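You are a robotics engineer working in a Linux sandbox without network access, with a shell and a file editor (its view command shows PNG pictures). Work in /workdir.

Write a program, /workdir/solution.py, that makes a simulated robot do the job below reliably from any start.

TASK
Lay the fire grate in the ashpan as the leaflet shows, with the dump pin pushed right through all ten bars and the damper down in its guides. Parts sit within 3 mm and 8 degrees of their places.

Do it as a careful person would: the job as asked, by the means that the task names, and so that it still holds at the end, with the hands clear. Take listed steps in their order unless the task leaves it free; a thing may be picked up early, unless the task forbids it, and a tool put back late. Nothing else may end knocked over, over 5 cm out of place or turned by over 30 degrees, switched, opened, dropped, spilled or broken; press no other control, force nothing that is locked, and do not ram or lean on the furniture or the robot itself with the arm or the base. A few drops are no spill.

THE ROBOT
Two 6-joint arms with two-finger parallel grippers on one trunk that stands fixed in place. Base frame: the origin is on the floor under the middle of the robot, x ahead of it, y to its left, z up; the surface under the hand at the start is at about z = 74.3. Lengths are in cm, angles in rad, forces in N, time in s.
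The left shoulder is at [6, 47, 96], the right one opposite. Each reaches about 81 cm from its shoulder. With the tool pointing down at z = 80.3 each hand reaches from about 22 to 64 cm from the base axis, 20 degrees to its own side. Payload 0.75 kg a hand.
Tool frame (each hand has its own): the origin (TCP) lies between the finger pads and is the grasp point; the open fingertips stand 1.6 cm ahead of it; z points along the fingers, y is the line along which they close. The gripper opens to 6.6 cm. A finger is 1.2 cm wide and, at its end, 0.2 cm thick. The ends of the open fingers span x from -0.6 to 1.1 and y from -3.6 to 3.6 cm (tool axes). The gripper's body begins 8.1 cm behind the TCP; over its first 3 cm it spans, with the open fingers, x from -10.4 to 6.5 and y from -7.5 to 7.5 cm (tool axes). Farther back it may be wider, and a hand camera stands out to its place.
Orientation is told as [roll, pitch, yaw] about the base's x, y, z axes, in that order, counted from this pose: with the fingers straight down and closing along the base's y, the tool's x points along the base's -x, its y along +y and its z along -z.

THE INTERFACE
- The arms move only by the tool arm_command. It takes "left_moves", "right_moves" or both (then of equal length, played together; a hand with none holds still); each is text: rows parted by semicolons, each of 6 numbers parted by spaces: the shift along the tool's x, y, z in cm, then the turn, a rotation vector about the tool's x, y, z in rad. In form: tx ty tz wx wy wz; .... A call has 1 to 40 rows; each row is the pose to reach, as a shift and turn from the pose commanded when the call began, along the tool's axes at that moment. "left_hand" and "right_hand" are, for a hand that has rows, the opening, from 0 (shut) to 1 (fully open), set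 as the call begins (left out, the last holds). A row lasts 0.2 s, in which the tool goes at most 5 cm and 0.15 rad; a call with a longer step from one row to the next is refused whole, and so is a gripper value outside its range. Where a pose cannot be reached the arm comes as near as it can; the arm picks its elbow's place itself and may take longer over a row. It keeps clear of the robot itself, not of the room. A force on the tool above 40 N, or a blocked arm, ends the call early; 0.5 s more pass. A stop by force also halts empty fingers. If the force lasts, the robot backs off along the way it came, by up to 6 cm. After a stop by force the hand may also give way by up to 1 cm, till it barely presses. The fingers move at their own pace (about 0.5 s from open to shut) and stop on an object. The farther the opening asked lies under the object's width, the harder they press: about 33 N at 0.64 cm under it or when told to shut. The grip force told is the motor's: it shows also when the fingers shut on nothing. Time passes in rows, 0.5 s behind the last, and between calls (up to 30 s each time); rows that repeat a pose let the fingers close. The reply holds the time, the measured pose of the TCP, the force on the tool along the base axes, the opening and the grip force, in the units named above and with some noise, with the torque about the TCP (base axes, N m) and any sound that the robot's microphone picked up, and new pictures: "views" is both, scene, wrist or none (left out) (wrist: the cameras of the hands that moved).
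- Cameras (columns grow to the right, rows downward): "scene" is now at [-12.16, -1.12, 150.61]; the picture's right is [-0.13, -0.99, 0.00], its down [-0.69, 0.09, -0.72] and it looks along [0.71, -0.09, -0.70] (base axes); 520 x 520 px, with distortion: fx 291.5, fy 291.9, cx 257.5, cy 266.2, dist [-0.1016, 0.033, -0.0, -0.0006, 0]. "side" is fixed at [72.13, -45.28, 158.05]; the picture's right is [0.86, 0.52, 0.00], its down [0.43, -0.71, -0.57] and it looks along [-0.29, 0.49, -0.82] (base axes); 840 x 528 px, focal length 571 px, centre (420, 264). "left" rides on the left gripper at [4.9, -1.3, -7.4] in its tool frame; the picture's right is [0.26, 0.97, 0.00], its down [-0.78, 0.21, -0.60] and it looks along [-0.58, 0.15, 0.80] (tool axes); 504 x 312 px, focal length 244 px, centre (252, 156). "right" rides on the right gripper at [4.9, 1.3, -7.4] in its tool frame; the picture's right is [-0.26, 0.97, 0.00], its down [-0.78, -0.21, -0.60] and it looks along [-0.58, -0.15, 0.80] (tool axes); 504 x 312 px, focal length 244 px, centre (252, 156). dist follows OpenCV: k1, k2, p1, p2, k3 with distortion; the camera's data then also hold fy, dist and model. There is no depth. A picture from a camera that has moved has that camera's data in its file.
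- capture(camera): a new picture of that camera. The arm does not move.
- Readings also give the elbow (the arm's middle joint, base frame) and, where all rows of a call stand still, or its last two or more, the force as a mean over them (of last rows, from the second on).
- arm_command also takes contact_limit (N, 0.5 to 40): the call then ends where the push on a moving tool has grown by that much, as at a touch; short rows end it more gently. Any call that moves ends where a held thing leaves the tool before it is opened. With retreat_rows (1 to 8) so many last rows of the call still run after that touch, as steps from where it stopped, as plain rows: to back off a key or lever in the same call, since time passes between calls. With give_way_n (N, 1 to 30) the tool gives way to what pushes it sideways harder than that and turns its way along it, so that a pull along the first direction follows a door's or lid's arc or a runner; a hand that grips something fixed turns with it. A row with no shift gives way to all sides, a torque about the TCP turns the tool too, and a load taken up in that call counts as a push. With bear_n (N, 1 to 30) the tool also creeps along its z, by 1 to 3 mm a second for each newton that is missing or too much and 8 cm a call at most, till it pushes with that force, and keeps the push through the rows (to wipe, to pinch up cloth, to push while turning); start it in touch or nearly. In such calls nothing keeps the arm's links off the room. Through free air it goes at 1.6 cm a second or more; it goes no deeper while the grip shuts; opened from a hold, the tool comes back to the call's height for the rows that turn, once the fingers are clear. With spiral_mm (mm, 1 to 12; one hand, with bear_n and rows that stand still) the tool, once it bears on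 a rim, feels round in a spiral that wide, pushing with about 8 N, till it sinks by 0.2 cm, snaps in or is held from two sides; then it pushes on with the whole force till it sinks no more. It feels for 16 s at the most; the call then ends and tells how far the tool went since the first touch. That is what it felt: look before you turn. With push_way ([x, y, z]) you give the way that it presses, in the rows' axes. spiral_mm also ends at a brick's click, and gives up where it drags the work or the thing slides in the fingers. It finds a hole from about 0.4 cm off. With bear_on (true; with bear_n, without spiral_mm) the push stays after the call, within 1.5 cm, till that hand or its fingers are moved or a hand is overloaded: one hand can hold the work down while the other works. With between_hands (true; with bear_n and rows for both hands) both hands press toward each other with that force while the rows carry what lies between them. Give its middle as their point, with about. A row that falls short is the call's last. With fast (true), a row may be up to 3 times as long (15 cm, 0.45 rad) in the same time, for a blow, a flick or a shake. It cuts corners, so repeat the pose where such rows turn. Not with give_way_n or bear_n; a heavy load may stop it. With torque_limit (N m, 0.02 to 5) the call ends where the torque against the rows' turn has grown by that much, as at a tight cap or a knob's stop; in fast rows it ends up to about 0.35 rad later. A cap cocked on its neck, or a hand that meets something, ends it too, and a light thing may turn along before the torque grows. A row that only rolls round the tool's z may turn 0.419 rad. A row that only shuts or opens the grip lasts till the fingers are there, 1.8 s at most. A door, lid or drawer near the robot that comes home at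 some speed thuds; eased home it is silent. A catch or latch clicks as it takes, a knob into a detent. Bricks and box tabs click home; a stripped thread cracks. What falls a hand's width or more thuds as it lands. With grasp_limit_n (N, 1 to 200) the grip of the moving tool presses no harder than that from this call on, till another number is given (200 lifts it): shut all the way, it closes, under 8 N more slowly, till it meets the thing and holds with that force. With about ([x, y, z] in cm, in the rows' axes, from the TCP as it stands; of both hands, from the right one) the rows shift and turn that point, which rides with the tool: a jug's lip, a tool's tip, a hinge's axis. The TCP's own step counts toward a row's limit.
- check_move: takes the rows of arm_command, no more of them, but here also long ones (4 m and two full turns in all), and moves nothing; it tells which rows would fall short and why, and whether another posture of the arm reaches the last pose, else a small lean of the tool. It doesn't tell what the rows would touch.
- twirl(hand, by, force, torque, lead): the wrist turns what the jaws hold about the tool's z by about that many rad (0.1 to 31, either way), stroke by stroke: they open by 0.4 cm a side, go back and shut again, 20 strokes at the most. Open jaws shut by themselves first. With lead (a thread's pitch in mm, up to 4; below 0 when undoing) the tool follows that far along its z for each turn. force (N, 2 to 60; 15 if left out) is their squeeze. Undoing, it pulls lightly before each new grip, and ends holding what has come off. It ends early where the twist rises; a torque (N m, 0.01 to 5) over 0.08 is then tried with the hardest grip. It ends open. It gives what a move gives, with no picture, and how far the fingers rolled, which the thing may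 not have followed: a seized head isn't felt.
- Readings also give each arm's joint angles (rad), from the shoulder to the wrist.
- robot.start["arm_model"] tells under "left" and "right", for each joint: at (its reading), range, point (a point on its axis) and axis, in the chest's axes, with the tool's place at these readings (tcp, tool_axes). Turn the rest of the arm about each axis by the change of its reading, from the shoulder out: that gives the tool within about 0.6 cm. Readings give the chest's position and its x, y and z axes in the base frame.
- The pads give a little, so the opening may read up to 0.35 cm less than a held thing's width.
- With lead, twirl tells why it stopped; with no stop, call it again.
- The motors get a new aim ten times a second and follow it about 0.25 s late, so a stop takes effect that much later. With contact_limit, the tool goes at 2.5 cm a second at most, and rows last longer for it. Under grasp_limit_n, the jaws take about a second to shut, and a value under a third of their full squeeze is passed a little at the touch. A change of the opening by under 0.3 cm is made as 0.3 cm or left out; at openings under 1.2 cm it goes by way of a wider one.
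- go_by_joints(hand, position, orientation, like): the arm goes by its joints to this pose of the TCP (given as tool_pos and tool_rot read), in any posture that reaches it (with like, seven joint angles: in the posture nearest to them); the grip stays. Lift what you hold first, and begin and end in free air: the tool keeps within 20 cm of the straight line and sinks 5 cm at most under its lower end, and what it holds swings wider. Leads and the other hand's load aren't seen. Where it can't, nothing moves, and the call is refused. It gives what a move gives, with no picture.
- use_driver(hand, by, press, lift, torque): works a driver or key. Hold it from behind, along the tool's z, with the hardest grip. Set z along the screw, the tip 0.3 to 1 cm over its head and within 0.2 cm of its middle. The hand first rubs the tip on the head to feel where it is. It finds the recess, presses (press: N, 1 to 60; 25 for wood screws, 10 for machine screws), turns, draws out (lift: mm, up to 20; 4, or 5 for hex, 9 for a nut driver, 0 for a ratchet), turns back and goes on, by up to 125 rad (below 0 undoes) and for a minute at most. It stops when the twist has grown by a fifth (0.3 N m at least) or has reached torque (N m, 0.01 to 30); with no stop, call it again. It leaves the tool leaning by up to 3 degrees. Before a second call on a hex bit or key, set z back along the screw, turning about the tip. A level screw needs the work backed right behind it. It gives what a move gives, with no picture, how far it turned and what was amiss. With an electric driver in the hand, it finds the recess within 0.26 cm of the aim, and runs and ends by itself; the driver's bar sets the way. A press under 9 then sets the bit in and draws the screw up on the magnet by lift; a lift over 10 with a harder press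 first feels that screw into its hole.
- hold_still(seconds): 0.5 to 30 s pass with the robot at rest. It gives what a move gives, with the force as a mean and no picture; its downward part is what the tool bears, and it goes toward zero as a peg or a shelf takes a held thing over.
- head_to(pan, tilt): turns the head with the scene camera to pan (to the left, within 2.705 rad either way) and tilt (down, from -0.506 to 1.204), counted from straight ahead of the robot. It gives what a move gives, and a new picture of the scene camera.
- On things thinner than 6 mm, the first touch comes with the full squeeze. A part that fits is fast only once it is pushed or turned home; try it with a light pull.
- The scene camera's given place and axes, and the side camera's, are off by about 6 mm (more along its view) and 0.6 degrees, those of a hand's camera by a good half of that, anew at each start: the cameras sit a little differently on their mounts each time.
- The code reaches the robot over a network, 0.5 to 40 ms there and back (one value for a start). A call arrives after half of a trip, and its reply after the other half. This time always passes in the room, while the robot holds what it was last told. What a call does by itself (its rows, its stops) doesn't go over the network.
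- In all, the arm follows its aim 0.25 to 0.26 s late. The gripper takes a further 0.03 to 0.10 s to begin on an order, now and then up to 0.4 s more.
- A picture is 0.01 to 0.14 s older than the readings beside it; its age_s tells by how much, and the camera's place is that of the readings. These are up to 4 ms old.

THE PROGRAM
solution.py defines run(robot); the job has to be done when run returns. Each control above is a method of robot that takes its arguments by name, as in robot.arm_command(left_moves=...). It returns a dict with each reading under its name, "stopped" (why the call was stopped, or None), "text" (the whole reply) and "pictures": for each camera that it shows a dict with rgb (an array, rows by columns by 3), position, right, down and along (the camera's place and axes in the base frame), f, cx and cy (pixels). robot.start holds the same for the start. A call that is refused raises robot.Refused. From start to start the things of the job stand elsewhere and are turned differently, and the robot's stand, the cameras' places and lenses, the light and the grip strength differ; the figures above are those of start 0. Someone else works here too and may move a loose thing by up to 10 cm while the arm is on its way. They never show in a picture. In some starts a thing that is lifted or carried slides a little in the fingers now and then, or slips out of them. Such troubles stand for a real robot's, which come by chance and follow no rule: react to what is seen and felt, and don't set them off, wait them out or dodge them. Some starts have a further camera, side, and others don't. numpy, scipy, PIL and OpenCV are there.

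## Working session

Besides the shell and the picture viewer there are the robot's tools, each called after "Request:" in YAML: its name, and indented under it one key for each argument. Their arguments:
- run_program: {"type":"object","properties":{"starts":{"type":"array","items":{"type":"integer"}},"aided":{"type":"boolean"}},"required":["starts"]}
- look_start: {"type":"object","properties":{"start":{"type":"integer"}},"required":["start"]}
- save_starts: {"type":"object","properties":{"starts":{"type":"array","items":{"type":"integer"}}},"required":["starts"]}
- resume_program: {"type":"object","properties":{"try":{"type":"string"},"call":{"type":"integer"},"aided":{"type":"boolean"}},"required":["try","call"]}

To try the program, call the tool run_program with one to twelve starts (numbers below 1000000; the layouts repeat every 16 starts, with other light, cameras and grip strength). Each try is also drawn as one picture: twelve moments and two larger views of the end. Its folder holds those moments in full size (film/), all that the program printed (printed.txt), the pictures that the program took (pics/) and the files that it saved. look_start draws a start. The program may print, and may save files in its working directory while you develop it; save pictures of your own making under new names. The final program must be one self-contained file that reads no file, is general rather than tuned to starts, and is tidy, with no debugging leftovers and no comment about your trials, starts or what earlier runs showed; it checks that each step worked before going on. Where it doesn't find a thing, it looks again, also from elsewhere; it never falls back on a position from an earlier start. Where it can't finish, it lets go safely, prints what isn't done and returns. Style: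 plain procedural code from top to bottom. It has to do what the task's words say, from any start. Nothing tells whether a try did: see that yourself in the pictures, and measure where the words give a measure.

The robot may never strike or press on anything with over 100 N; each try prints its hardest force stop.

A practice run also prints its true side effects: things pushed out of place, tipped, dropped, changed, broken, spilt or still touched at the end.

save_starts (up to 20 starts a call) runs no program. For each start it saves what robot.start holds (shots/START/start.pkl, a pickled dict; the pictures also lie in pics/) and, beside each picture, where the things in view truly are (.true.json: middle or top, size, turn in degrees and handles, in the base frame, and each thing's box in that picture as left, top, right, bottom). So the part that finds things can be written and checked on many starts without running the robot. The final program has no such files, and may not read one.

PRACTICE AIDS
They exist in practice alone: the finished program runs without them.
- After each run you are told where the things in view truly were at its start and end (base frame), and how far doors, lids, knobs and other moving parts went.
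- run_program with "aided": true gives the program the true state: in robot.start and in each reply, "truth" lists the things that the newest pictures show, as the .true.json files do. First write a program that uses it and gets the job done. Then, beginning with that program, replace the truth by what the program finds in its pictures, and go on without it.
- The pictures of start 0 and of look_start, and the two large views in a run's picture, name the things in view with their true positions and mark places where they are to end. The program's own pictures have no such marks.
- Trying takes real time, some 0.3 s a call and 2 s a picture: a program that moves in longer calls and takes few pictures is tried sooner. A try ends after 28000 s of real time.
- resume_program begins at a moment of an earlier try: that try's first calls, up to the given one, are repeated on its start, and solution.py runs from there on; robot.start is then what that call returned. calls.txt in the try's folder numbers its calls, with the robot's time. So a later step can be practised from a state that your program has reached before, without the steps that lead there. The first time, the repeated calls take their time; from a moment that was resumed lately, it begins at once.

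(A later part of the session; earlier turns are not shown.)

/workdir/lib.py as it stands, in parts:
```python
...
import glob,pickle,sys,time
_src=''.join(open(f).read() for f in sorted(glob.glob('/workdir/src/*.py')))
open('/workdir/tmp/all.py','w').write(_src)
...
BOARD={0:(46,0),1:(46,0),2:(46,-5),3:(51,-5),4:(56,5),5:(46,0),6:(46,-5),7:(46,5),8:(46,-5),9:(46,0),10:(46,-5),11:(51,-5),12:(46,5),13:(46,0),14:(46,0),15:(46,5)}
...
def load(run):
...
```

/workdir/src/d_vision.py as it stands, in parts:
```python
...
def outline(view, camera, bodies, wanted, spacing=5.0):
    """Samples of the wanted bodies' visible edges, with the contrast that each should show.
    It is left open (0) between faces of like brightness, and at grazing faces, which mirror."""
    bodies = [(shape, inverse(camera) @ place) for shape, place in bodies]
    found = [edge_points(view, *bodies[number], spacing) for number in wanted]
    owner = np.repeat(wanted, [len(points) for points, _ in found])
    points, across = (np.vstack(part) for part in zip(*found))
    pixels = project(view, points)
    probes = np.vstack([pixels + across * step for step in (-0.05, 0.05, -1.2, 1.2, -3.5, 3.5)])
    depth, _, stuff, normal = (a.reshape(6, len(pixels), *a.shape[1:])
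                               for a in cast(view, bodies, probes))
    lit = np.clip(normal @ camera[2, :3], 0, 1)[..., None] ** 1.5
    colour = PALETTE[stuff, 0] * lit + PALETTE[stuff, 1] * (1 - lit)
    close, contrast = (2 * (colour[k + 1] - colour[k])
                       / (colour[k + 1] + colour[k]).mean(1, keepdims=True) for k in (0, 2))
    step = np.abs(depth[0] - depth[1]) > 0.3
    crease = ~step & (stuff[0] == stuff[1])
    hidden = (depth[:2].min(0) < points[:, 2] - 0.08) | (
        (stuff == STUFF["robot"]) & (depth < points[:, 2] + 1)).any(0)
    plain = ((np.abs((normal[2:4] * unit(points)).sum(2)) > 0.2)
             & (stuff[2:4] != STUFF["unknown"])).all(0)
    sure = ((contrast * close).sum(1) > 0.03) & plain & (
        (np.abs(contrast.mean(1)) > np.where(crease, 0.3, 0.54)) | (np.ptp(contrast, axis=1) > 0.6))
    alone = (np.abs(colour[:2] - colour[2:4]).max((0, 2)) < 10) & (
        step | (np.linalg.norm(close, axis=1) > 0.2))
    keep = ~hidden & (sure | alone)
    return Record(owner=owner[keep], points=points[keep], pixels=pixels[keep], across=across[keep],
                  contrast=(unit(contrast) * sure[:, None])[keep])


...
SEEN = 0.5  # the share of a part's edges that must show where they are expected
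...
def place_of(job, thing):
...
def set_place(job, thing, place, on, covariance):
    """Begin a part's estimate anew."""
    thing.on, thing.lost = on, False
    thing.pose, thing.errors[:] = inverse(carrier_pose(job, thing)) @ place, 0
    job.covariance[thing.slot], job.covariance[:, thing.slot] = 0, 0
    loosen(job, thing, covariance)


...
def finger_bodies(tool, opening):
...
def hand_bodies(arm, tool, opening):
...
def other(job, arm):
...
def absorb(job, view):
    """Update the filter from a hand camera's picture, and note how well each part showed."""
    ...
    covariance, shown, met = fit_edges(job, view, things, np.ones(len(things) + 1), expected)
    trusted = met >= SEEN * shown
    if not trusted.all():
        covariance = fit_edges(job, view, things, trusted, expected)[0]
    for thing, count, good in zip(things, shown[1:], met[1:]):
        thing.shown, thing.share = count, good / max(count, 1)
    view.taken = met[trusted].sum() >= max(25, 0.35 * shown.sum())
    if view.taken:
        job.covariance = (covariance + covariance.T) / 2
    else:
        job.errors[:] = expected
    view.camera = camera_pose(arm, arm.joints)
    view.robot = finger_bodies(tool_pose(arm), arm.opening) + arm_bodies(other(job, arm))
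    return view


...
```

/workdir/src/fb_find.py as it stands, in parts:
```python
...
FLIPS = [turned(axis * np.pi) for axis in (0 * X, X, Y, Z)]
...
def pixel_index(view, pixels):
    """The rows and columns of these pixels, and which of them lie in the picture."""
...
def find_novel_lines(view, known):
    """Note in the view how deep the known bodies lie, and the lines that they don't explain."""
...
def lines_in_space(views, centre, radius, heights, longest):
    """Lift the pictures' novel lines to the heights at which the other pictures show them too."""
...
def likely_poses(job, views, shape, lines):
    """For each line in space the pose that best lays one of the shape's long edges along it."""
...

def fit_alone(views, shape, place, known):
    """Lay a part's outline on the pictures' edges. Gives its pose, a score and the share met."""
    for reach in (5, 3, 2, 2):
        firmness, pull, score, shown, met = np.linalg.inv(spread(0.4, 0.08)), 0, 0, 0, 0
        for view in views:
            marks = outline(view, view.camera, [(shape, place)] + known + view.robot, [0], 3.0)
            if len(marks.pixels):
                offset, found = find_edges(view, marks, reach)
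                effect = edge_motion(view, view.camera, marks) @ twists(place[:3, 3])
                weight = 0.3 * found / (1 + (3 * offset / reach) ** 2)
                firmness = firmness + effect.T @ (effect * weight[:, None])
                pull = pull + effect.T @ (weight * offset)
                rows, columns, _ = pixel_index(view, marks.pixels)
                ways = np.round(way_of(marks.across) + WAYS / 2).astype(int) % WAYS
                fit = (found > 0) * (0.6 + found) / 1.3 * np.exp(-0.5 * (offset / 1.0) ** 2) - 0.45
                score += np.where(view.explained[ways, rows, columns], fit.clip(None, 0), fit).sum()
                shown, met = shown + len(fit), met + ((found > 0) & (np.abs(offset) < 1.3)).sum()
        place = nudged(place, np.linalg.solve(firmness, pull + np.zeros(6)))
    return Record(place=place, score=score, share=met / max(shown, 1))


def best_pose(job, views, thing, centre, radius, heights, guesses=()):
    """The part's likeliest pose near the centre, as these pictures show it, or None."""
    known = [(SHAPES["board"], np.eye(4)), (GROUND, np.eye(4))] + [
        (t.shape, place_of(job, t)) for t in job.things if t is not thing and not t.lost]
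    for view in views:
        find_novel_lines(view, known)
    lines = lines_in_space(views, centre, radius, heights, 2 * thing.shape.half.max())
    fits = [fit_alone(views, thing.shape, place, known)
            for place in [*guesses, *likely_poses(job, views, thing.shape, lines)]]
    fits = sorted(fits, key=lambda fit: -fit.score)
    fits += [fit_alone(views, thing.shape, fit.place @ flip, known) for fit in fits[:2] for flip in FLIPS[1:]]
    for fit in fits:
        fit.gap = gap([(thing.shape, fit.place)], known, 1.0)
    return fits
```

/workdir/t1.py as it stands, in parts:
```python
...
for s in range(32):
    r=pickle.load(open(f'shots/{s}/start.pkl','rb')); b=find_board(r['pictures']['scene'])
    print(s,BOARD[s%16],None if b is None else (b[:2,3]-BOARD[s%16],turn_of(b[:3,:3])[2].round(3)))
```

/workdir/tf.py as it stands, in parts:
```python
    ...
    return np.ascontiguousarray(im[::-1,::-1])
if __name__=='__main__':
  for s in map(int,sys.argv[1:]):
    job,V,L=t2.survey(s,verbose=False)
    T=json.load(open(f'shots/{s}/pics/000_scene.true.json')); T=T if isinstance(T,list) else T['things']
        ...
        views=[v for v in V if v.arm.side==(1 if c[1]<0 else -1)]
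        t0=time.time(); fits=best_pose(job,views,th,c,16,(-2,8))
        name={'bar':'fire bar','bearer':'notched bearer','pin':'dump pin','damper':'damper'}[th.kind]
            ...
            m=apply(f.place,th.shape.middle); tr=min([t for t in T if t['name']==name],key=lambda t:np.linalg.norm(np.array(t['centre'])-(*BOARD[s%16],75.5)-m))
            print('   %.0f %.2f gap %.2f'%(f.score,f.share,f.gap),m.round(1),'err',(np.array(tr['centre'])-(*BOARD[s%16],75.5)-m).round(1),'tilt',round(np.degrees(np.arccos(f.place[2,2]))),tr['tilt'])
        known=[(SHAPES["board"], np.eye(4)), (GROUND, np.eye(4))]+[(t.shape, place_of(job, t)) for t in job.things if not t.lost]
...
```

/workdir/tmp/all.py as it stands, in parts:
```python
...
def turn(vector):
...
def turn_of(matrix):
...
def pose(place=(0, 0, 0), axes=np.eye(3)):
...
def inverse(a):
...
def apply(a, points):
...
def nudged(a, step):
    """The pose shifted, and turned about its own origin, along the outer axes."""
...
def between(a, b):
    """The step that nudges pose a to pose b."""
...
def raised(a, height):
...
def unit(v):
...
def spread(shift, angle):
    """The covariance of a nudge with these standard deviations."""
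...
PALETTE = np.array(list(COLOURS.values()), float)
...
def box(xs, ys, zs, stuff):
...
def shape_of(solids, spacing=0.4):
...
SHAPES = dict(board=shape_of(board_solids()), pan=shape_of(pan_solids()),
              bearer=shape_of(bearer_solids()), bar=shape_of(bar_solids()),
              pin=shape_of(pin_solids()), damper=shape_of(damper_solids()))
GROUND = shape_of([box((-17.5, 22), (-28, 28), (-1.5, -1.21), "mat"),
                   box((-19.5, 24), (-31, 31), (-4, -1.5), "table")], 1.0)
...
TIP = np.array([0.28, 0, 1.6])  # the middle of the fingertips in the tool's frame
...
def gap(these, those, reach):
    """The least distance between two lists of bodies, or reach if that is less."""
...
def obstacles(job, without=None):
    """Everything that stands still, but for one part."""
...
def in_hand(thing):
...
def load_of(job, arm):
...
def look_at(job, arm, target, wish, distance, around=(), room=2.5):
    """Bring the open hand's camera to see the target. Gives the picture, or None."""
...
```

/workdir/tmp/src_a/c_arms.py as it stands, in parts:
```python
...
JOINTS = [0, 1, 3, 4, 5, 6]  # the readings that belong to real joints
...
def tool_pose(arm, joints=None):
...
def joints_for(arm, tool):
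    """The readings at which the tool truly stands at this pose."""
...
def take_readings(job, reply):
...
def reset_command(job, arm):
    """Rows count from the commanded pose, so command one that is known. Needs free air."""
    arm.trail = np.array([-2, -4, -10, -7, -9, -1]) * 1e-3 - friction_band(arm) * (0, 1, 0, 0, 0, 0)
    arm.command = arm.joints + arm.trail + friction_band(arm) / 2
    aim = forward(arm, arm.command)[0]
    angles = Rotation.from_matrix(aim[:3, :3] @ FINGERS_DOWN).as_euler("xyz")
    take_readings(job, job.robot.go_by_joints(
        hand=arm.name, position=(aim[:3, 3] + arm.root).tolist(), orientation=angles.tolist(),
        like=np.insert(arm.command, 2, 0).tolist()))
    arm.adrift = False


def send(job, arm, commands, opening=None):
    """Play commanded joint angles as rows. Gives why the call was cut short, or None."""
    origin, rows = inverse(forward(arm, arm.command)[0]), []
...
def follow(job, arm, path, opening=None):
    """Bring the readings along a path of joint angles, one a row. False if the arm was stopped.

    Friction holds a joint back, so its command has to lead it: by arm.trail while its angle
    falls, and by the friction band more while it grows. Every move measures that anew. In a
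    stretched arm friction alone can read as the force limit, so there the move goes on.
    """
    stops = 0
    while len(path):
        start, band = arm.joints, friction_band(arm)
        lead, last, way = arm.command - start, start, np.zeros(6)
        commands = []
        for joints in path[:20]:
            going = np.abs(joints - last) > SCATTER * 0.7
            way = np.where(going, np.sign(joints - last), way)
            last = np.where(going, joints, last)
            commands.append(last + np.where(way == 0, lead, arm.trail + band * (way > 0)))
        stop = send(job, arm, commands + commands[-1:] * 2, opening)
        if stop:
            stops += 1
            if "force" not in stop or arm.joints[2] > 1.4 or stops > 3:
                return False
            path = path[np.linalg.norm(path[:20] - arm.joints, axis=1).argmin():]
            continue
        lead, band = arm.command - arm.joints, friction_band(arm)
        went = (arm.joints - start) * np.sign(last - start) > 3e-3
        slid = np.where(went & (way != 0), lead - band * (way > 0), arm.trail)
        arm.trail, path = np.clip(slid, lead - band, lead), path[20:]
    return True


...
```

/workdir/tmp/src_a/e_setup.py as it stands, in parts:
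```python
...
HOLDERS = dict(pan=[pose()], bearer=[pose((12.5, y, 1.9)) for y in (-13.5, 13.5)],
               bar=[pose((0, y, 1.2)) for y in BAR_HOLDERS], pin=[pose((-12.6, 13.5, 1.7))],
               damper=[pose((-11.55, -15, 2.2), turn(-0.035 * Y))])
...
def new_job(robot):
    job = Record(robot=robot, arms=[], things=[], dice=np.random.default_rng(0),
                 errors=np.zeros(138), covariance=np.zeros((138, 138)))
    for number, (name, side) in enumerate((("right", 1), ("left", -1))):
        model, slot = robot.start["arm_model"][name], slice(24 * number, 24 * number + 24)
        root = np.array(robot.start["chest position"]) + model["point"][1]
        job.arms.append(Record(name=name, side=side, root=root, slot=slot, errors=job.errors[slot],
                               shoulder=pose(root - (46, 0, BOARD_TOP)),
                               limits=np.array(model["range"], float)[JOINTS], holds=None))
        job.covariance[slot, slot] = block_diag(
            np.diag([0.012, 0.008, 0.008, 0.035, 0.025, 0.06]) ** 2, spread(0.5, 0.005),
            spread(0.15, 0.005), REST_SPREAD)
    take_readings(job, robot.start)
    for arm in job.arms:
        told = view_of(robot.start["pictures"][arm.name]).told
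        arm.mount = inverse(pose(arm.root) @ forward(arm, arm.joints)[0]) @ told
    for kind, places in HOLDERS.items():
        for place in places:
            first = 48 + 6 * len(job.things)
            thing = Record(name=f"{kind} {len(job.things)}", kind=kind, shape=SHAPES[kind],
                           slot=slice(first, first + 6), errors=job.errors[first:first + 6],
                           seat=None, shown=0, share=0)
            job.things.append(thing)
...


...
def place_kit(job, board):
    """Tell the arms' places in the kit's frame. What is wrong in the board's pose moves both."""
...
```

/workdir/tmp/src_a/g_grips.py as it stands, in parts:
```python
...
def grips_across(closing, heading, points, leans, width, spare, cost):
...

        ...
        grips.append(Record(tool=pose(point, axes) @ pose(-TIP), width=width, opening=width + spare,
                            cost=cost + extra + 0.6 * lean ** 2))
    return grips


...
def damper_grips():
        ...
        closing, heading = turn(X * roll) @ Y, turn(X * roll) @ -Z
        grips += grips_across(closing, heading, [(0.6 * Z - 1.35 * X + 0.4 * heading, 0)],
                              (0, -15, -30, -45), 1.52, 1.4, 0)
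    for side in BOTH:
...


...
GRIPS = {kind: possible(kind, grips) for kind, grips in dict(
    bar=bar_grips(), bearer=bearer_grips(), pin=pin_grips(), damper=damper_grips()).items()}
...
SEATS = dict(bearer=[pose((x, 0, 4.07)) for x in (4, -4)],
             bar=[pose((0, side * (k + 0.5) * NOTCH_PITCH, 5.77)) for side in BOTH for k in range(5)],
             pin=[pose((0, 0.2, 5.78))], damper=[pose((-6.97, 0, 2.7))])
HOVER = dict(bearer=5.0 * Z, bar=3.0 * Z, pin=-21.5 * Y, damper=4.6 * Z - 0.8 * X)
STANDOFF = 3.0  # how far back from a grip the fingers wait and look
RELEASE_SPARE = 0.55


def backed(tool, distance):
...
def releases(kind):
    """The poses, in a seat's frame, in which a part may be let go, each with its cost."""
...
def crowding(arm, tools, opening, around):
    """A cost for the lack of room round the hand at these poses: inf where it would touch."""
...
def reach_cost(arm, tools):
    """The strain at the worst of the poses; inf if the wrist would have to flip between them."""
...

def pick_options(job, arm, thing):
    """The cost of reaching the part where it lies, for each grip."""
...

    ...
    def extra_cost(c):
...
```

View /workdir/tmp/f3_12.png

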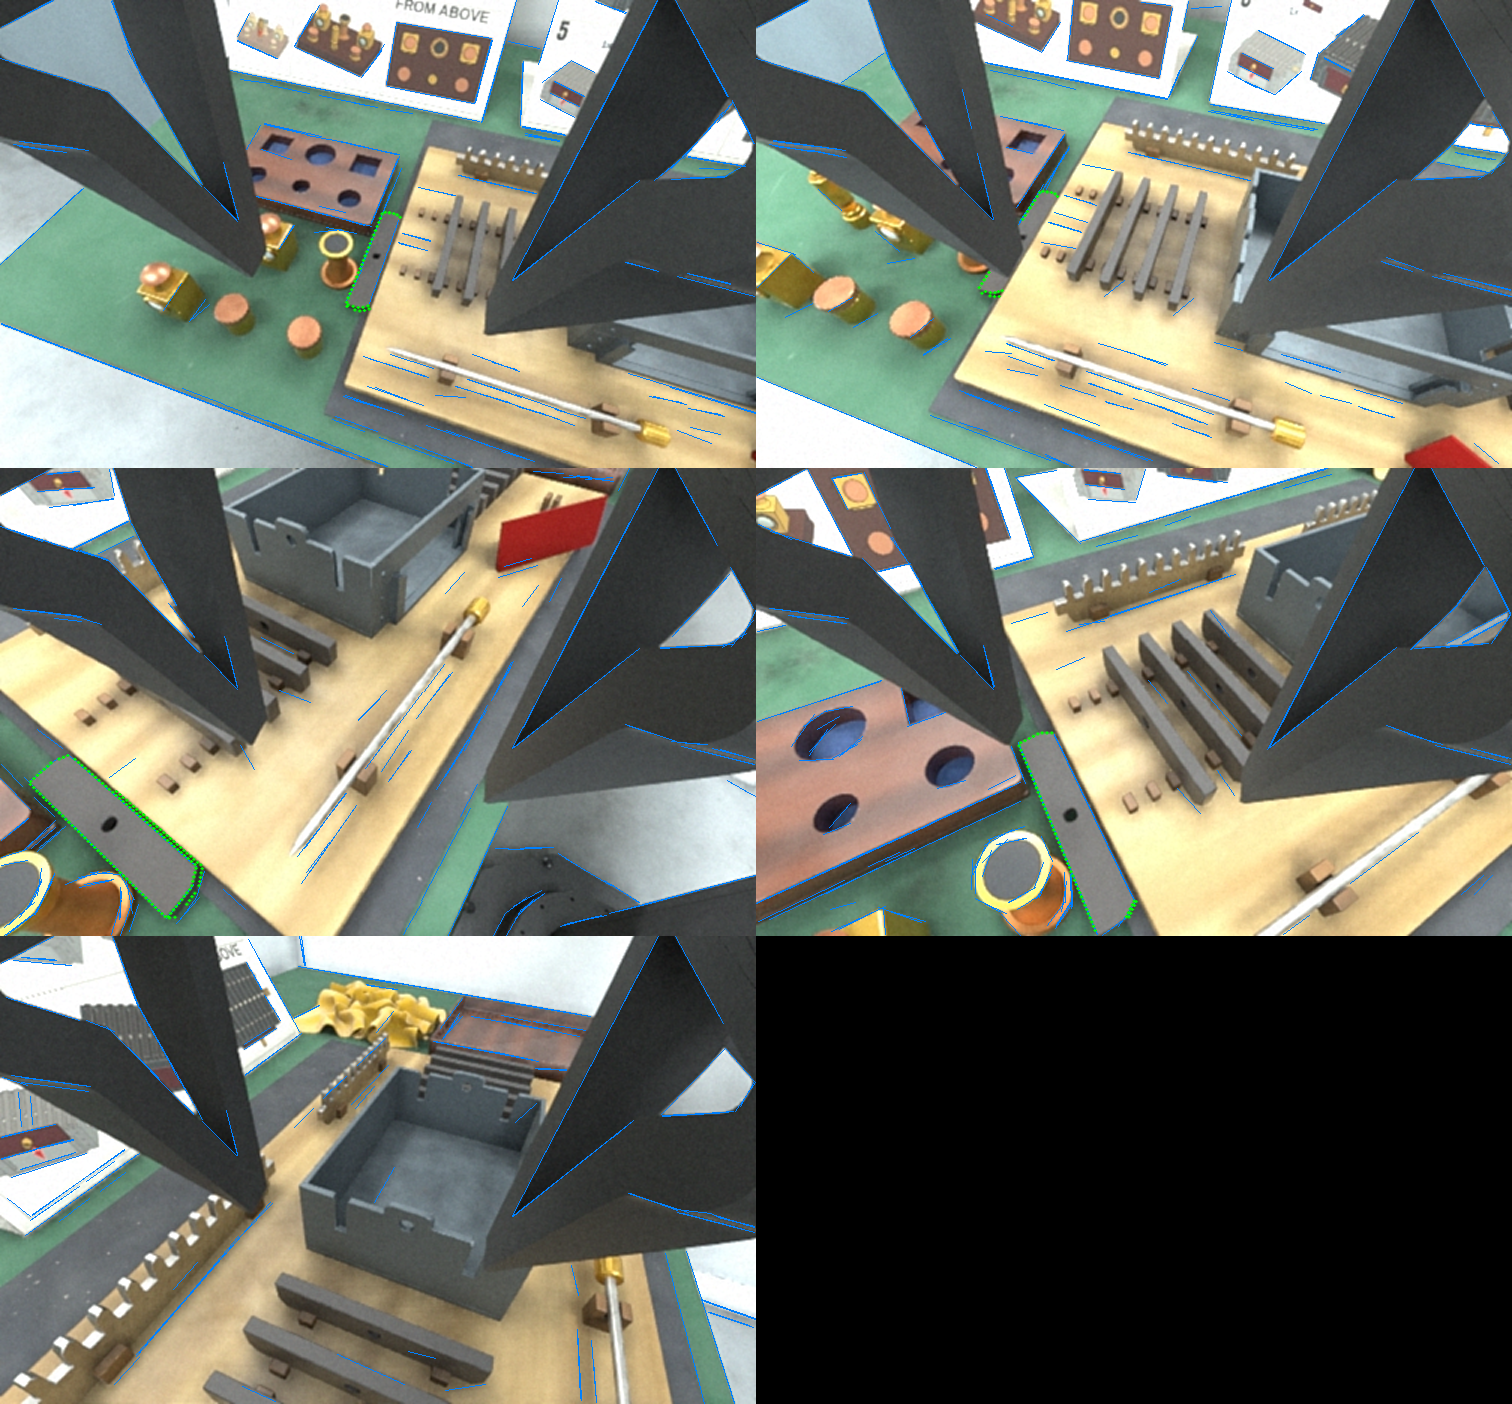

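```bash
cd /workdir && python - <<'E'
import pickle
r=pickle.load(open('shots/0/start.pkl','rb')); print(r['arm_model']['right']['range'], r['arm_model']['left']['range'])
E
python - <<'E'
def sub(p,a,b,n=1):
    p='/workdir/src/'+p; s=open(p).read(); assert s.count(a)>=1,(p,a); open(p,'w').write(s.replace(a,b) if n==0 else s.replace(a,b,n))
def tail(p,a,b):
    p='/workdir/src/'+p; s=open(p).read(); open(p,'w').write(s[:s.index(a)]+b)

# arms: a halted arm stays put until the main loop frees it
sub('c_arms.py','''    take_readings(job, job.robot.go_by_joints(
        hand=arm.name, position=(aim[:3, 3] + arm.root).tolist(), orientation=angles.tolist(),
        like=np.insert(arm.command, 2, 0).tolist()))
    arm.adrift = False
''','''    try:
        take_readings(job, job.robot.go_by_joints(
            hand=arm.name, position=(aim[:3, 3] + arm.root).tolist(), orientation=angles.tolist(),
            like=np.insert(arm.command, 2, 0).tolist()))
        arm.adrift = False
    except job.robot.Refused:
        arm.adrift = True
''')
sub('c_arms.py','''    stretched arm friction alone can read as the force limit, so there the move goes on.
    """
    stops = 0
    while len(path):''','''    stretched arm friction alone can read as the force limit, so there the move goes on. After
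    any other stop the arm stays halted until it is freed.
    """
    stops = 0
    while len(path) and not arm.halted:''')
sub('c_arms.py','''            if "force" not in stop or arm.joints[2] > 1.4 or stops > 3:
                return False
''','''            arm.halted = "force" not in stop or arm.joints[2] > 1.4 or stops > 3
''')
sub('c_arms.py','''path[20:]
    return True
''','''path[20:]
    return not arm.halted
''')
sub('e_setup.py','limits=np.array(model["range"], float)[JOINTS], holds=None))','limits=np.array(model["range"], float)[JOINTS], halted=False))')
sub('e_setup.py','seat=None, shown=0, share=0)','shown=0, share=0)')
sub('d_vision.py','thing.on, thing.lost = on, False','thing.on, thing.lost, thing.credit = on, False, 0')
sub('d_vision.py','''        job.covariance = (covariance + covariance.T) / 2
''','''        job.covariance = (covariance + covariance.T) / 2
        for thing in things:
            thing.credit = min(thing.credit + (thing.share - SEEN) * thing.shown, 30)
''')
sub('d_vision.py','''    return Record(owner=owner[keep], points=points[keep], pixels=pixels[keep], across=across[keep],
                  contrast=(unit(contrast) * sure[:, None])[keep])''','''    return Record(owner=owner[keep], points=points[keep], pixels=pixels[keep], across=across[keep],
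                  contrast=(unit(contrast) * sure[:, None])[keep], sides=stuff[2:, keep])''')

sub('fb_find.py','''                score += np.where(view.explained[ways, rows, columns], fit.clip(None, 0), fit).sum()
                shown, met = shown + len(fit), met + ((found > 0) & (np.abs(offset) < 1.3)).sum()
        place = nudged(place, np.linalg.solve(firmness, pull + np.zeros(6)))
    return Record(place=place, score=score, share=met / max(shown, 1))
''','''                fit = np.where(view.explained[ways, rows, columns], fit.clip(None, 0), fit)
                score += fit.sum() - 0.7 * off_colour(view, marks, shape).sum()
                shown += len(fit)
        place = nudged(place, np.linalg.solve(firmness, pull + np.zeros(6)))
    return Record(place=place, score=score, shown=shown)
''')
sub('fb_find.py','''        firmness, pull, score, shown, met = np.linalg.inv(spread(0.4, 0.08)), 0, 0, 0, 0''','''        firmness, pull, score, shown = np.linalg.inv(spread(0.4, 0.08)), 0, 0, 0''')
sub('fb_find.py','''def fit_alone(views, shape, place, known):
    """Lay a part's outline on the pictures' edges. Gives its pose, a score and the share met."""''','''def off_colour(view, marks, shape):
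    """For each edge sample, whether the part's face beside it shows a quite different hue."""
    wrong = np.zeros(len(marks.pixels), bool)
    for near, far, step in zip(marks.sides[:2], marks.sides[2:], (-2.3, 2.3)):
        rows, columns, _ = pixel_index(view, marks.pixels + marks.across * step)
        hue = unit(view.rgb[rows, columns] + 5.0) - unit(PALETTE[near, 0])
        wrong |= (near == far) & np.isin(near, shape.stuff) & (np.linalg.norm(hue, axis=1) > 0.25)
    return wrong


def fit_alone(views, shape, place, known):
    """Lay a part's outline on the pictures' edges, and score how well it lies there."""''')
tail('fb_find.py','def best_pose(','''def best_pose(job, views, thing, centre, heights, guesses):
    """The lost part's likeliest pose round the centre, as these pictures show it, or None.
    It has to touch the things that are known, and not to sink into them."""
    known = [(SHAPES["board"], np.eye(4)), (GROUND, np.eye(4))] + [
        (t.shape, place_of(job, t)) for t in job.things if not t.lost]
    for view in views:
        find_novel_lines(view, known)
    lines = lines_in_space(views, centre, 16, heights, 2 * thing.shape.half.max())
    fits = [fit_alone(views, thing.shape, place, known)
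            for place in [*guesses, *likely_poses(job, views, thing.shape, lines)]]
    fits += [fit_alone(views, thing.shape, fit.place @ flip, known)
             for fit in sorted(fits, key=lambda fit: -fit.score)[:2] for flip in FLIPS[1:]]
    if thing.on in job.arms:
        known = finger_bodies(tool_pose(thing.on), thing.on.opening)
    for fit in fits:
        fit.gap = gap([(thing.shape, fit.place)], known, 1.0)
        fit.score *= np.clip(1.2 - 0.7 * abs(fit.gap), 0, 1) * (abs(fit.gap) < 0.8)
    job.fits = fits
    return max((fit for fit in fits if fit.score > 10), key=lambda fit: fit.score, default=None)


UNKNOWN_ROOM = [(shape_of([box((-20, 20), (-32, 32), (-2, 6.5), "unknown")], 2.0), np.eye(4))]


def views_round(job, target, distance, count):
    """Pictures of a place from several sides, taken by the nearer hand that is free."""
    arm = min((arm for arm in job.arms if not load_of(job, arm)),
              key=lambda arm: np.linalg.norm(arm.shoulder[:3, 3] - target))
    out = unit((target - arm.shoulder[:3, 3]) * (1, 1, 0))
    sideways = np.cross(Z, out)
    wishes = [0.4 * out + 0.7 * sideways, 0.4 * out - 0.7 * sideways, 1.1 * out, -0.2 * out]
    views = [look_at(job, arm, target, wish - Z, distance, UNKNOWN_ROOM) for wish in wishes[:count]]
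    return [absorb(job, view) for view in views if view]


def search(job, thing):
    """Find a lost part, in its hand or near where it was, or else anywhere about the board."""
    last, held = place_of(job, thing), thing.on in job.arms
    others = [np.array([x, y, 1.0]) for x in (-12, 9) for y in (-22, 0, 22)]
    others.sort(key=lambda centre: np.linalg.norm(centre - last[:3, 3]))
    seats = [place_of(job, job.pan) @ seat for seat in SEATS.get(thing.kind, [])]
    guesses = [last] + [place for place in HOLDERS[thing.kind] + seats
                        if np.linalg.norm(between(last, place)[:3]) < 7 and not held]
    for centre in [last[:3, 3]] if held else [last[:3, 3] * (1, 1, 0) + 2 * Z] + others:
        heights = centre[2] + np.array([-8, 8]) if held else (-2, 10)
        views = views_round(job, centre, 27, 4)
        fit = best_pose(job, views, thing, centre, heights, guesses) if len(views) > 1 else None
        if fit:
            views += views_round(job, fit.place[:3, 3], 20, 3)
            fit = best_pose(job, views, thing, fit.place[:3, 3], heights, [fit.place])
        if fit and fit.score > max(50, 0.12 * fit.shown):
            set_place(job, thing, fit.place, thing.on if held else None, spread(0.08, 0.015))
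            return True
    return False


''')

sub('g_grips.py','(0, -15, -30, -45), 1.52, 1.4, 0)','(0, -15, -30, -45, -58, -90), 1.4, 1.5, 0)')
sub('g_grips.py','0.6 * Z - 1.35 * X + 0.4 * heading','0.6 * Z - 1.4 * X + 0.7 * heading')
tail('g_grips.py','def pick_options(','''def long_axis(thing):
    return np.eye(3)[thing.shape.half.argmax()]


def pick_choices(job, thing):
    """The hands and grips that reach the part, with their costs. A held part has just its own."""
    if thing.on in job.arms:
        grip = Record(**{**vars(thing.on.grip), "tool": inverse(in_hand(thing))})
        return [Record(arm=thing.on, grip=grip, cost=0, crowding=0)]
    choices, place = [], place_of(job, thing)
    for arm, grip in product(job.arms, GRIPS[thing.kind]):
        tool = place @ grip.tool
        if tool[2, 2] < -0.45:
            cost = (reach_cost(arm, [tool, backed(tool, STANDOFF), raised(tool, 4)])
                    + grip.cost + 0.15 * abs(joints_for(arm, tool)[5]) + grip.failures.get(thing.name, 0))
            choices.append(Record(arm=arm, grip=grip, cost=cost, crowding=None))
    return [choice for choice in choices if choice.cost < np.inf]


def pick_crowding(job, thing, pick):
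    if pick.crowding is None:
        tool = place_of(job, thing) @ pick.grip.tool
        pick.crowding = crowding(pick.arm, [backed(tool, back) for back in (0, 1, STANDOFF)],
                                 pick.grip.opening, obstacles(job, thing))
    return pick.crowding


def way_in(job, kind, seat, release, grip):
    """The tool's poses from the hover to where it lets go."""
    frame = place_of(job, job.pan) @ seat
    hover = pose(HOVER[kind], release[:3, :3])
    return [frame @ nudged(hover, between(hover, release) * share) @ grip.tool for share in (0, 0.5, 1)]


def put_choices(job, kind, seat, arm, grip):
    """The releases that the arm can reach with this grip, with their costs."""
    choices = []
    for release, cost in releases(kind):
        if (release @ grip.tool)[2, 2] < -0.5:
            tools = way_in(job, kind, seat, release, grip)
            cost += reach_cost(arm, tools + [backed(tools[-1], STANDOFF)]) + 0.3 * (1 + tools[-1][2, 2])
            choices.append(Record(arm=arm, grip=grip, release=release, cost=cost))
    return [choice for choice in choices if choice.cost < np.inf]


def put_crowding(job, thing, seat, put):
    tools = way_in(job, thing.kind, seat, put.release, put.grip)
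    return crowding(put.arm, tools + [backed(tools[-1], 1)], put.grip.width + RELEASE_SPARE,
                    obstacles(job, thing))


def meeting_cost(job, thing, plan):
    """Choose the pose in the air at which the part passes from one hand to the other."""
    giver, taker, given, taken = plan.pick.arm, plan.put.arm, plan.pick.grip, plan.put.grip
    coming = [body for back in (0, 1.5, STANDOFF, 2 * STANDOFF)
              for body in hand_bodies(taker, backed(taken.tool, back), taken.opening)]
    apart = gap(hand_bodies(giver, given.tool, given.opening), coming, 2)
    if apart < 0.8:
        return np.inf
    up = -unit(given.tool[:3, 2] + taken.tool[:3, 2])
    left = unit(given.tool[:3, 2] - taken.tool[:3, 2]) * giver.side
    best = np.inf
    for yaw, pitch, roll in product((0, -0.5, 0.5), (-0.25, -0.6, 0.15), (0, -0.25, 0.25)):
        axes = turn(Z * yaw) @ turn(Y * pitch) @ turn(X * roll) @ np.array([np.cross(left, up), left, up])
        lowest = (thing.shape.dots @ axes[2]).min()
        place = pose((-4, -0.7 * job.board[1, 3], max(12, 9.5 - lowest)), axes)
        cost = 0.3 * (abs(yaw) + abs(roll)) + sum(
            reach_cost(arm, [backed(place @ grip.tool, back) for back in (0, 2 * STANDOFF)])
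            + 4 * max(0, (place @ grip.tool)[2, 2] + 0.5) for arm, grip in ((giver, given), (taker, taken)))
        if cost < best:
            best, plan.meeting = cost, place
    return best + 1.5 * (2 - apart)


def cheapest(choices, extra_cost):
    """The choice whose cost and extra cost are least together. The extra is slow to reckon."""
    best, feasible = None, 0
    for choice in sorted(choices, key=lambda c: c.cost):
        if choice.cost >= (best.cost if best else np.inf) or feasible >= 40:
            break
        choice.cost += extra_cost(choice)
        feasible += choice.cost < np.inf
        if choice.cost < (best.cost if best else np.inf):
            best = choice
    return best


def plan_for(job, thing, seat):
    """The best way to bring the part to the seat, by one hand or from hand to hand, or None."""
    def crowded(plan):
        cost = pick_crowding(job, thing, plan.pick)
        return cost + put_crowding(job, thing, seat, plan.put) if cost < np.inf else cost

    picks = pick_choices(job, thing)
    direct = cheapest([Record(pick=pick, put=put, cost=pick.cost + put.cost) for pick in picks
                       for put in put_choices(job, thing.kind, seat, pick.arm, pick.grip)], crowded)
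    if direct and direct.cost < HAND_OVER_COST + 3:
        return direct
    picks = [pick for pick in picks if pick_crowding(job, thing, pick) < np.inf]
    puts = [cheapest(put_choices(job, thing.kind, seat, arm, grip),
                     lambda put: put_crowding(job, thing, seat, put))
            for arm, grip in product(job.arms, GRIPS[thing.kind])
            if any(pick.arm is not arm for pick in picks)]
    pairs = [Record(pick=pick, put=put,
                    cost=pick.cost + pick.crowding + put.cost + put.grip.cost + HAND_OVER_COST)
             for pick in picks for put in puts if put and put.arm is not pick.arm
             and -0.65 < pick.grip.tool[:3, 2] @ put.grip.tool[:3, 2] < 0.5]
    handed = cheapest(pairs, lambda plan: meeting_cost(job, thing, plan))
    return min(filter(None, (direct, handed)), key=lambda plan: plan.cost, default=None)


''')
sub('g_grips.py','''RELEASE_SPARE = 0.55
''','''RELEASE_SPARE = 0.55
HAND_OVER_COST = 4
''')
sub('g_grips.py','cost=cost + extra + 0.6 * lean ** 2))','cost=cost + extra + 0.6 * lean ** 2, failures={}))')
E
cat > t3.py <<'E'
from lib import *
import t2
def fake(s):
    r=pickle.load(open(f'shots/{s}/start.pkl','rb')); job=new_job(Record(start=r)); place_kit(job,pose((*BOARD[s%16],75.5))); return job
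def desc(job,thing,p):
    if p is None: return 'NONE'
    t=place_of(job,thing)@p.pick.grip.tool
    s=f"{p.pick.arm.name} cost {p.cost:.2f} (crowd {p.pick.crowding:.2f}) w {p.pick.grip.width:.2f} tip {apply(p.pick.grip.tool,TIP).round(1)} z {t[:3,2].round(2)} rel {p.put.release[2,3]:.2f} {turn_of(p.put.release[:3,:3]).round(2)}"
    if p.put.arm is not p.pick.arm: s+=f"\n      -> {p.put.arm.name} w {p.put.grip.width:.2f} tip {apply(p.put.grip.tool,TIP).round(1)} z {p.put.grip.tool[:3,2].round(2)} meet {p.meeting[:3,3].round(1)} {(p.meeting@p.pick.grip.tool)[:3,2].round(2)} {(p.meeting@p.put.grip.tool)[:3,2].round(2)}"
    return s
if __name__=='__main__':
  P=pickle.load(open('tmp/found.pkl','rb'))
  for s in map(int,sys.argv[1:]):
    job=fake(s); print('start',s,BOARD[s%16])
    for (s2,k),p in P.items():
        if s2==s: set_place(job,job.things[k],p,None,spread(.05,.005))
    for kind in ('bearer','bar','pin','damper'):
        T=[t for t in job.things if t.kind==kind]
        if kind=='bearer' and BOARD[s%16][1]>0: T=T[::-1]
        for t,seat in zip(T,SEATS[kind]):
            if (s,job.things.index(t)) in P or s==4:
                t0=time.time(); p=plan_for(job,t,seat); print(' ',t.name,seat[:2,3],round(time.time()-t0,1),'s',desc(job,t,p))
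            set_place(job,t,seat,job.pan,spread(.05,.005))
E
python - <<'E'
s=open('/workdir/tf.py').read()
s=s.replace("t0=time.time(); fits=best_pose(job,views,th,c,16,(-2,8))","t0=time.time(); best_pose(job,views,th,c,(-2,10),[place_of(job,th)]); fits=job.fits")
s=s.replace("'   %.0f %.2f gap %.2f'%(f.score,f.share,f.gap)","'   %.0f/%d gap %.2f'%(f.score,f.shown,f.gap)")
s=s.replace("  for s in map(int","  P={}\n  for s in map(int")
s+="        if fits[0].score>30: P[s,k]=fits[0].place; pickle.dump(P,open('tmp/found.pkl','wb'))\n"
open('/workdir/tf.py','w').write(s)
E
python tf.py 0 1 2 3 6 7 9 11 8 14 29 2>&1 | awk '/^start/{n=0} {n++; if(n<=3) print}'; python t3.py 0 1 2 3 4 6 7 8 9 11 14
```

```text
[[-3.05433, 3.05433], [-1.81514, 1.22173], [0.0, 0.0], [0.03491, 3.10669], [-3.05433, 3.05433], [-1.8326, 2.19911], [-3.05433, 3.05433]] [[-3.05433, 3.05433], [-1.81514, 1.22173], [0.0, 0.0], [0.03491, 3.10669], [-3.05433, 3.05433], [-1.8326, 2.19911], [-3.05433, 3.05433]]
start 0 damper 14 6.9 s [261, 249, 207, 244, 271]
   123/502 gap 0.04 [-13.1 -10.9   2. ] err [-0.   0.  -0.1] tilt 13 13
   70/489 gap -0.27 [-13.1 -10.9   2. ] err [-0.   0.  -0.1] tilt 166 13
start 1 damper 14 6.9 s [267, 232, 187, 216, 248]
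   164/557 gap -0.06 [-15.2 -11.3   0.5] err [ 0. -0.  0.] tilt 21 22
   114/518 gap -0.56 [-15.2 -11.3   0.5] err [ 0. -0.  0.] tilt 159 22
start 2 damper 14 6.6 s [290, 235, 213, 209, 288]
   82/188 gap 0.13 [-18.2 -14.4   0.1] err [0.1 0.  0.1] tilt 110 111
   63/183 gap 0.61 [-19.8 -14.4   1.4] err [ 1.7 -0.  -1.2] tilt 110 111
start 3 damper 14 7.0 s [237, 201, 142, 180, 229]
   123/506 gap -0.08 [-13.  -10.5   2. ] err [ 0.   0.1 -0.1] tilt 13 13
   73/492 gap -0.25 [-13.  -10.4   2. ] err [-0.  -0.  -0.1] tilt 167 13
start 3 bar 12 6.5 s [220, 229, 217, 219, 194]
   109/274 gap -0.13 [-2.7 28.3 -0.9] err [-0.   0.1 -0. ] tilt 103 99
   108/281 gap -0.14 [-2.7 28.3 -0.9] err [-0.   0.1 -0. ] tilt 104 99
start 6 damper 14 6.6 s [274, 214, 224, 230, 267]
   131/371 gap 0.00 [-15.4 -10.3   0.7] err [ 0. -0. -0.] tilt 38 39
   105/370 gap 0.01 [-17.  -10.9   2. ] err [ 1.6  0.6 -1.3] tilt 39 39
start 7 damper 14 6.9 s [283, 229, 222, 224, 314]
   140/339 gap -0.05 [-13.6  -8.2   0.8] err [-0.   0.1 -0. ] tilt 46 47
   92/330 gap -0.60 [-13.6  -8.2   0.9] err [-0.   0.1 -0.1] tilt 134 47
start 9 damper 14 6.8 s [248, 217, 176, 180, 233]
   125/272 gap -0.23 [-17.  -11.4  -0.2] err [ 0.1 -0.   0.1] tilt 68 69
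   115/272 gap -0.26 [-17.  -11.4  -0.2] err [ 0.1 -0.   0.1] tilt 113 69
start 11 damper 14 7.1 s [249, 222, 184, 202, 216]
   187/428 gap -0.20 [-16.2  -7.5  -0.2] err [ 0.1 -0.   0.1] tilt 69 69
   135/423 gap -0.58 [-16.2  -7.5  -0.2] err [ 0.1 -0.   0.1] tilt 111 69
start 8 bar 7 6.7 s [272, 253, 189, 226, 249]
   49/219 gap -0.14 [  6.8 -26.2   1.1] err [-0.   0.   0.1] tilt 0 0
   48/220 gap -0.13 [  6.8 -26.2   1.1] err [-0.   0.   0.1] tilt 0 0
start 8 damper 14 6.9 s [267, 246, 178, 219, 249]
   120/482 gap -0.05 [-12.6 -15.    2.2] err [0. 0. 0.] tilt 3 2
   119/481 gap -0.05 [-12.6 -15.    2.2] err [0. 0. 0.] tilt 3 2
start 14 bar 3 6.1 s [246, 240, 188, 208, 267]
   144/363 gap -0.03 [ -2.8 -11.2   1.2] err [-0.  0. -0.] tilt 0 0
   141/359 gap -0.04 [ -2.8 -11.2   1.2] err [-0.  0. -0.] tilt 0 0
start 29 bearer 1 5.8 s [280, 247, 192, 218, 248]
   146/503 gap -0.13 [ 12.6 -13.5   1.8] err [-0.1 -0.   0.1] tilt 1 0
   146/502 gap -0.12 [ 12.6 -13.5   1.8] err [-0.1 -0.   0.1] tilt 1 0
start 29 pin 13 9.0 s [268, 299, 224, 290, 289]
   173/583 gap 0.08 [-12.6  13.6   1.9] err [-0.  -0.1 -0.2] tilt 176 90
   168/579 gap 0.09 [-12.6  13.6   1.9] err [-0.  -0.1 -0.2] tilt 146 90
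start 29 bar 5 6.5 s [280, 247, 187, 218, 247]
   80/210 gap -0.09 [  0.  -18.6   1.2] err [-0. -0.  0.] tilt 1 0
   80/210 gap -0.09 [  0.  -18.6   1.2] err [-0. -0.  0.] tilt 1 0
start 0 (46, 0)
  damper 14 [-6.97  0.  ] 0.3 s right cost 0.81 (crowd 0.40) w 1.40 tip [-1.4 -0.2 -0.1] z [-0.4   0.59 -0.7 ] rel 0.10 [0. 0. 0.]
start 1 (46, 0)
  damper 14 [-6.97  0.  ] 0.5 s right cost 3.17 (crowd 2.99) w 1.40 tip [-1.4  0.  -0.1] z [-0.36 -0.03 -0.93] rel 0.10 [0. 0. 0.]
start 2 (46, -5)
  damper 14 [-6.97  0.  ] 1.7 s right cost 8.88 (crowd 0.00) w 4.40 tip [-0.5  0.   0. ] z [ 0.07  0.34 -0.94] rel 0.10 [0. 0. 0.]
      -> left w 1.40 tip [-1.4  0.  -0.1] z [ 0.5   0.   -0.87] meet [-4.   3.5 15.1] [-0.09  0.81 -0.58] [-0.09 -0.81 -0.58]
start 3 (51, -5)
  bar 12 [0.   7.47] 0.1 s NONE
  damper 14 [-6.97  0.  ] 0.3 s right cost 0.16 (crowd 0.00) w 1.40 tip [-1.4  0.  -0.1] z [-0.2   0.1  -0.97] rel 0.10 [0. 0. 0.]
start 4 (56, 5)
  bearer 2 [4. 0.] 0.2 s left cost 2.92 (crowd 0.00) w 4.02 tip [0.  3.3 0.9] z [ 0.5   0.   -0.87] rel 0.15 [0. 0. 0.]
  bearer 1 [-4.  0.] 0.2 s NONE
  bar 3 [ 0.   -0.83] 3.9 s right cost 7.15 (crowd 1.50) w 0.80 tip [-2.   0.   0.2] z [ 0.5   0.   -0.87] rel 0.25 [0.   0.   3.14]
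      -> left w 0.80 tip [1.  0.  0.2] z [-0.62  0.   -0.79] meet [-4.  -3.5 12. ] [ 0.21  0.56 -0.8 ] [ 0.21 -0.56 -0.8 ]
  bar 4 [ 0.   -2.49] 4.9 s right cost 7.40 (crowd 1.34) w 0.80 tip [-3.   0.   0.2] z [ 0.62  0.   -0.79] rel 0.55 [0.13 0.   0.  ]
  bar 5 [ 0.   -4.15] 1.2 s right cost 5.80 (crowd 0.00) w 0.80 tip [-3.   0.   0.2] z [ 0.5   0.   -0.87] rel 0.55 [0.13 0.   0.  ]
  bar 6 [ 0.   -5.81] 1.4 s right cost 4.89 (crowd 0.00) w 0.80 tip [-1.   0.   0.2] z [ 0.5   0.   -0.87] rel 0.55 [0.13 0.   0.  ]
  bar 7 [ 0.   -7.47] 1.8 s right cost 3.68 (crowd 0.00) w 0.80 tip [-2.   0.   0.2] z [ 0.5   0.   -0.87] rel 0.55 [0. 0. 0.]
  bar 8 [0.   0.83] 1.8 s left cost 4.40 (crowd 1.50) w 0.80 tip [-2.   0.   0.2] z [ 0.5   0.   -0.87] rel 0.55 [0. 0. 0.]
  bar 9 [0.   2.49] 1.6 s left cost 2.72 (crowd 0.00) w 0.80 tip [-2.   0.   0.2] z [ 0.34  0.   -0.94] rel 0.55 [0. 0. 0.]
  bar 10 [0.   4.15] 1.6 s left cost 2.31 (crowd 0.00) w 0.80 tip [-1.   0.   0.2] z [ 0.34  0.   -0.94] rel 0.55 [0. 0. 0.]
  bar 11 [0.   5.81] 1.6 s left cost 2.18 (crowd 0.00) w 0.80 tip [0.  0.  0.2] z [ 0.34  0.   -0.94] rel 0.55 [0. 0. 0.]
  bar 12 [0.   7.47] 1.7 s left cost 2.24 (crowd 0.00) w 0.80 tip [-2.   0.   0.2] z [ 0.17  0.   -0.98] rel 0.55 [0. 0. 0.]
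  pin 13 [0.  0.2] 0.6 s right cost 0.53 (crowd 0.00) w 1.60 tip [  0.1 -10.   -0.4] z [ 0.22  0.5  -0.84] rel 0.00 [0. 0. 0.]
  damper 14 [-6.97  0.  ] 0.4 s right cost 0.55 (crowd 0.00) w 1.40 tip [-1.4  0.3 -0. ] z [ 0.73  0.35 -0.59] rel 0.10 [0. 0. 0.]
start 6 (46, -5)
  damper 14 [-6.97  0.  ] 3.1 s right cost 9.30 (crowd 0.62) w 0.30 tip [0.  3.  1.3] z [-0.66  0.39 -0.63] rel 0.10 [0. 0. 0.]
      -> left w 1.40 tip [-1.4 -0.2 -0.1] z [ 0.85 -0.14 -0.51] meet [-4.   3.5 14.4] [ 0.21  0.54 -0.82] [ 0.21 -0.54 -0.82]
start 7 (46, 5)
  damper 14 [-6.97  0.  ] 3.1 s right cost 7.93 (crowd 0.00) w 0.30 tip [0.  3.  1.3] z [-0.27  0.75 -0.6 ] rel 0.10 [0. 0. 0.]
      -> left w 1.40 tip [-1.4  0.3 -0. ] z [ 0.5   0.43 -0.75] meet [-4.  -3.5 12.3] [ 0.21  0.53 -0.82] [ 0.21 -0.53 -0.82]
start 8 (46, -5)
  bar 7 [ 0.   -7.47] 1.1 s right cost 1.88 (crowd 0.00) w 0.80 tip [0.  0.  0.2] z [-0.01  0.   -1.  ] rel 0.55 [0. 0. 0.]
  damper 14 [-6.97  0.  ] 0.4 s right cost 0.26 (crowd 0.00) w 1.40 tip [-1.4  0.  -0.1] z [ 0.31 -0.01 -0.95] rel 0.10 [0. 0. 0.]
start 9 (46, 0)
  damper 14 [-6.97  0.  ] 1.7 s right cost 10.44 (crowd 1.37) w 4.40 tip [-0.5 -4.   0. ] z [-0.11  0.48 -0.87] rel 0.10 [0. 0. 0.]
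      -> left w 1.40 tip [-1.4 -0.4 -0. ] z [ 0.26 -0.48 -0.84] meet [-4.  -0.  12.9] [ 0.13  0.84 -0.53] [ 0.13 -0.84 -0.53]
start 11 (51, -5)
  damper 14 [-6.97  0.  ] 0.2 s NONE
start 14 (46, 0)
  bar 3 [ 0.   -0.83] 1.6 s NONE
```

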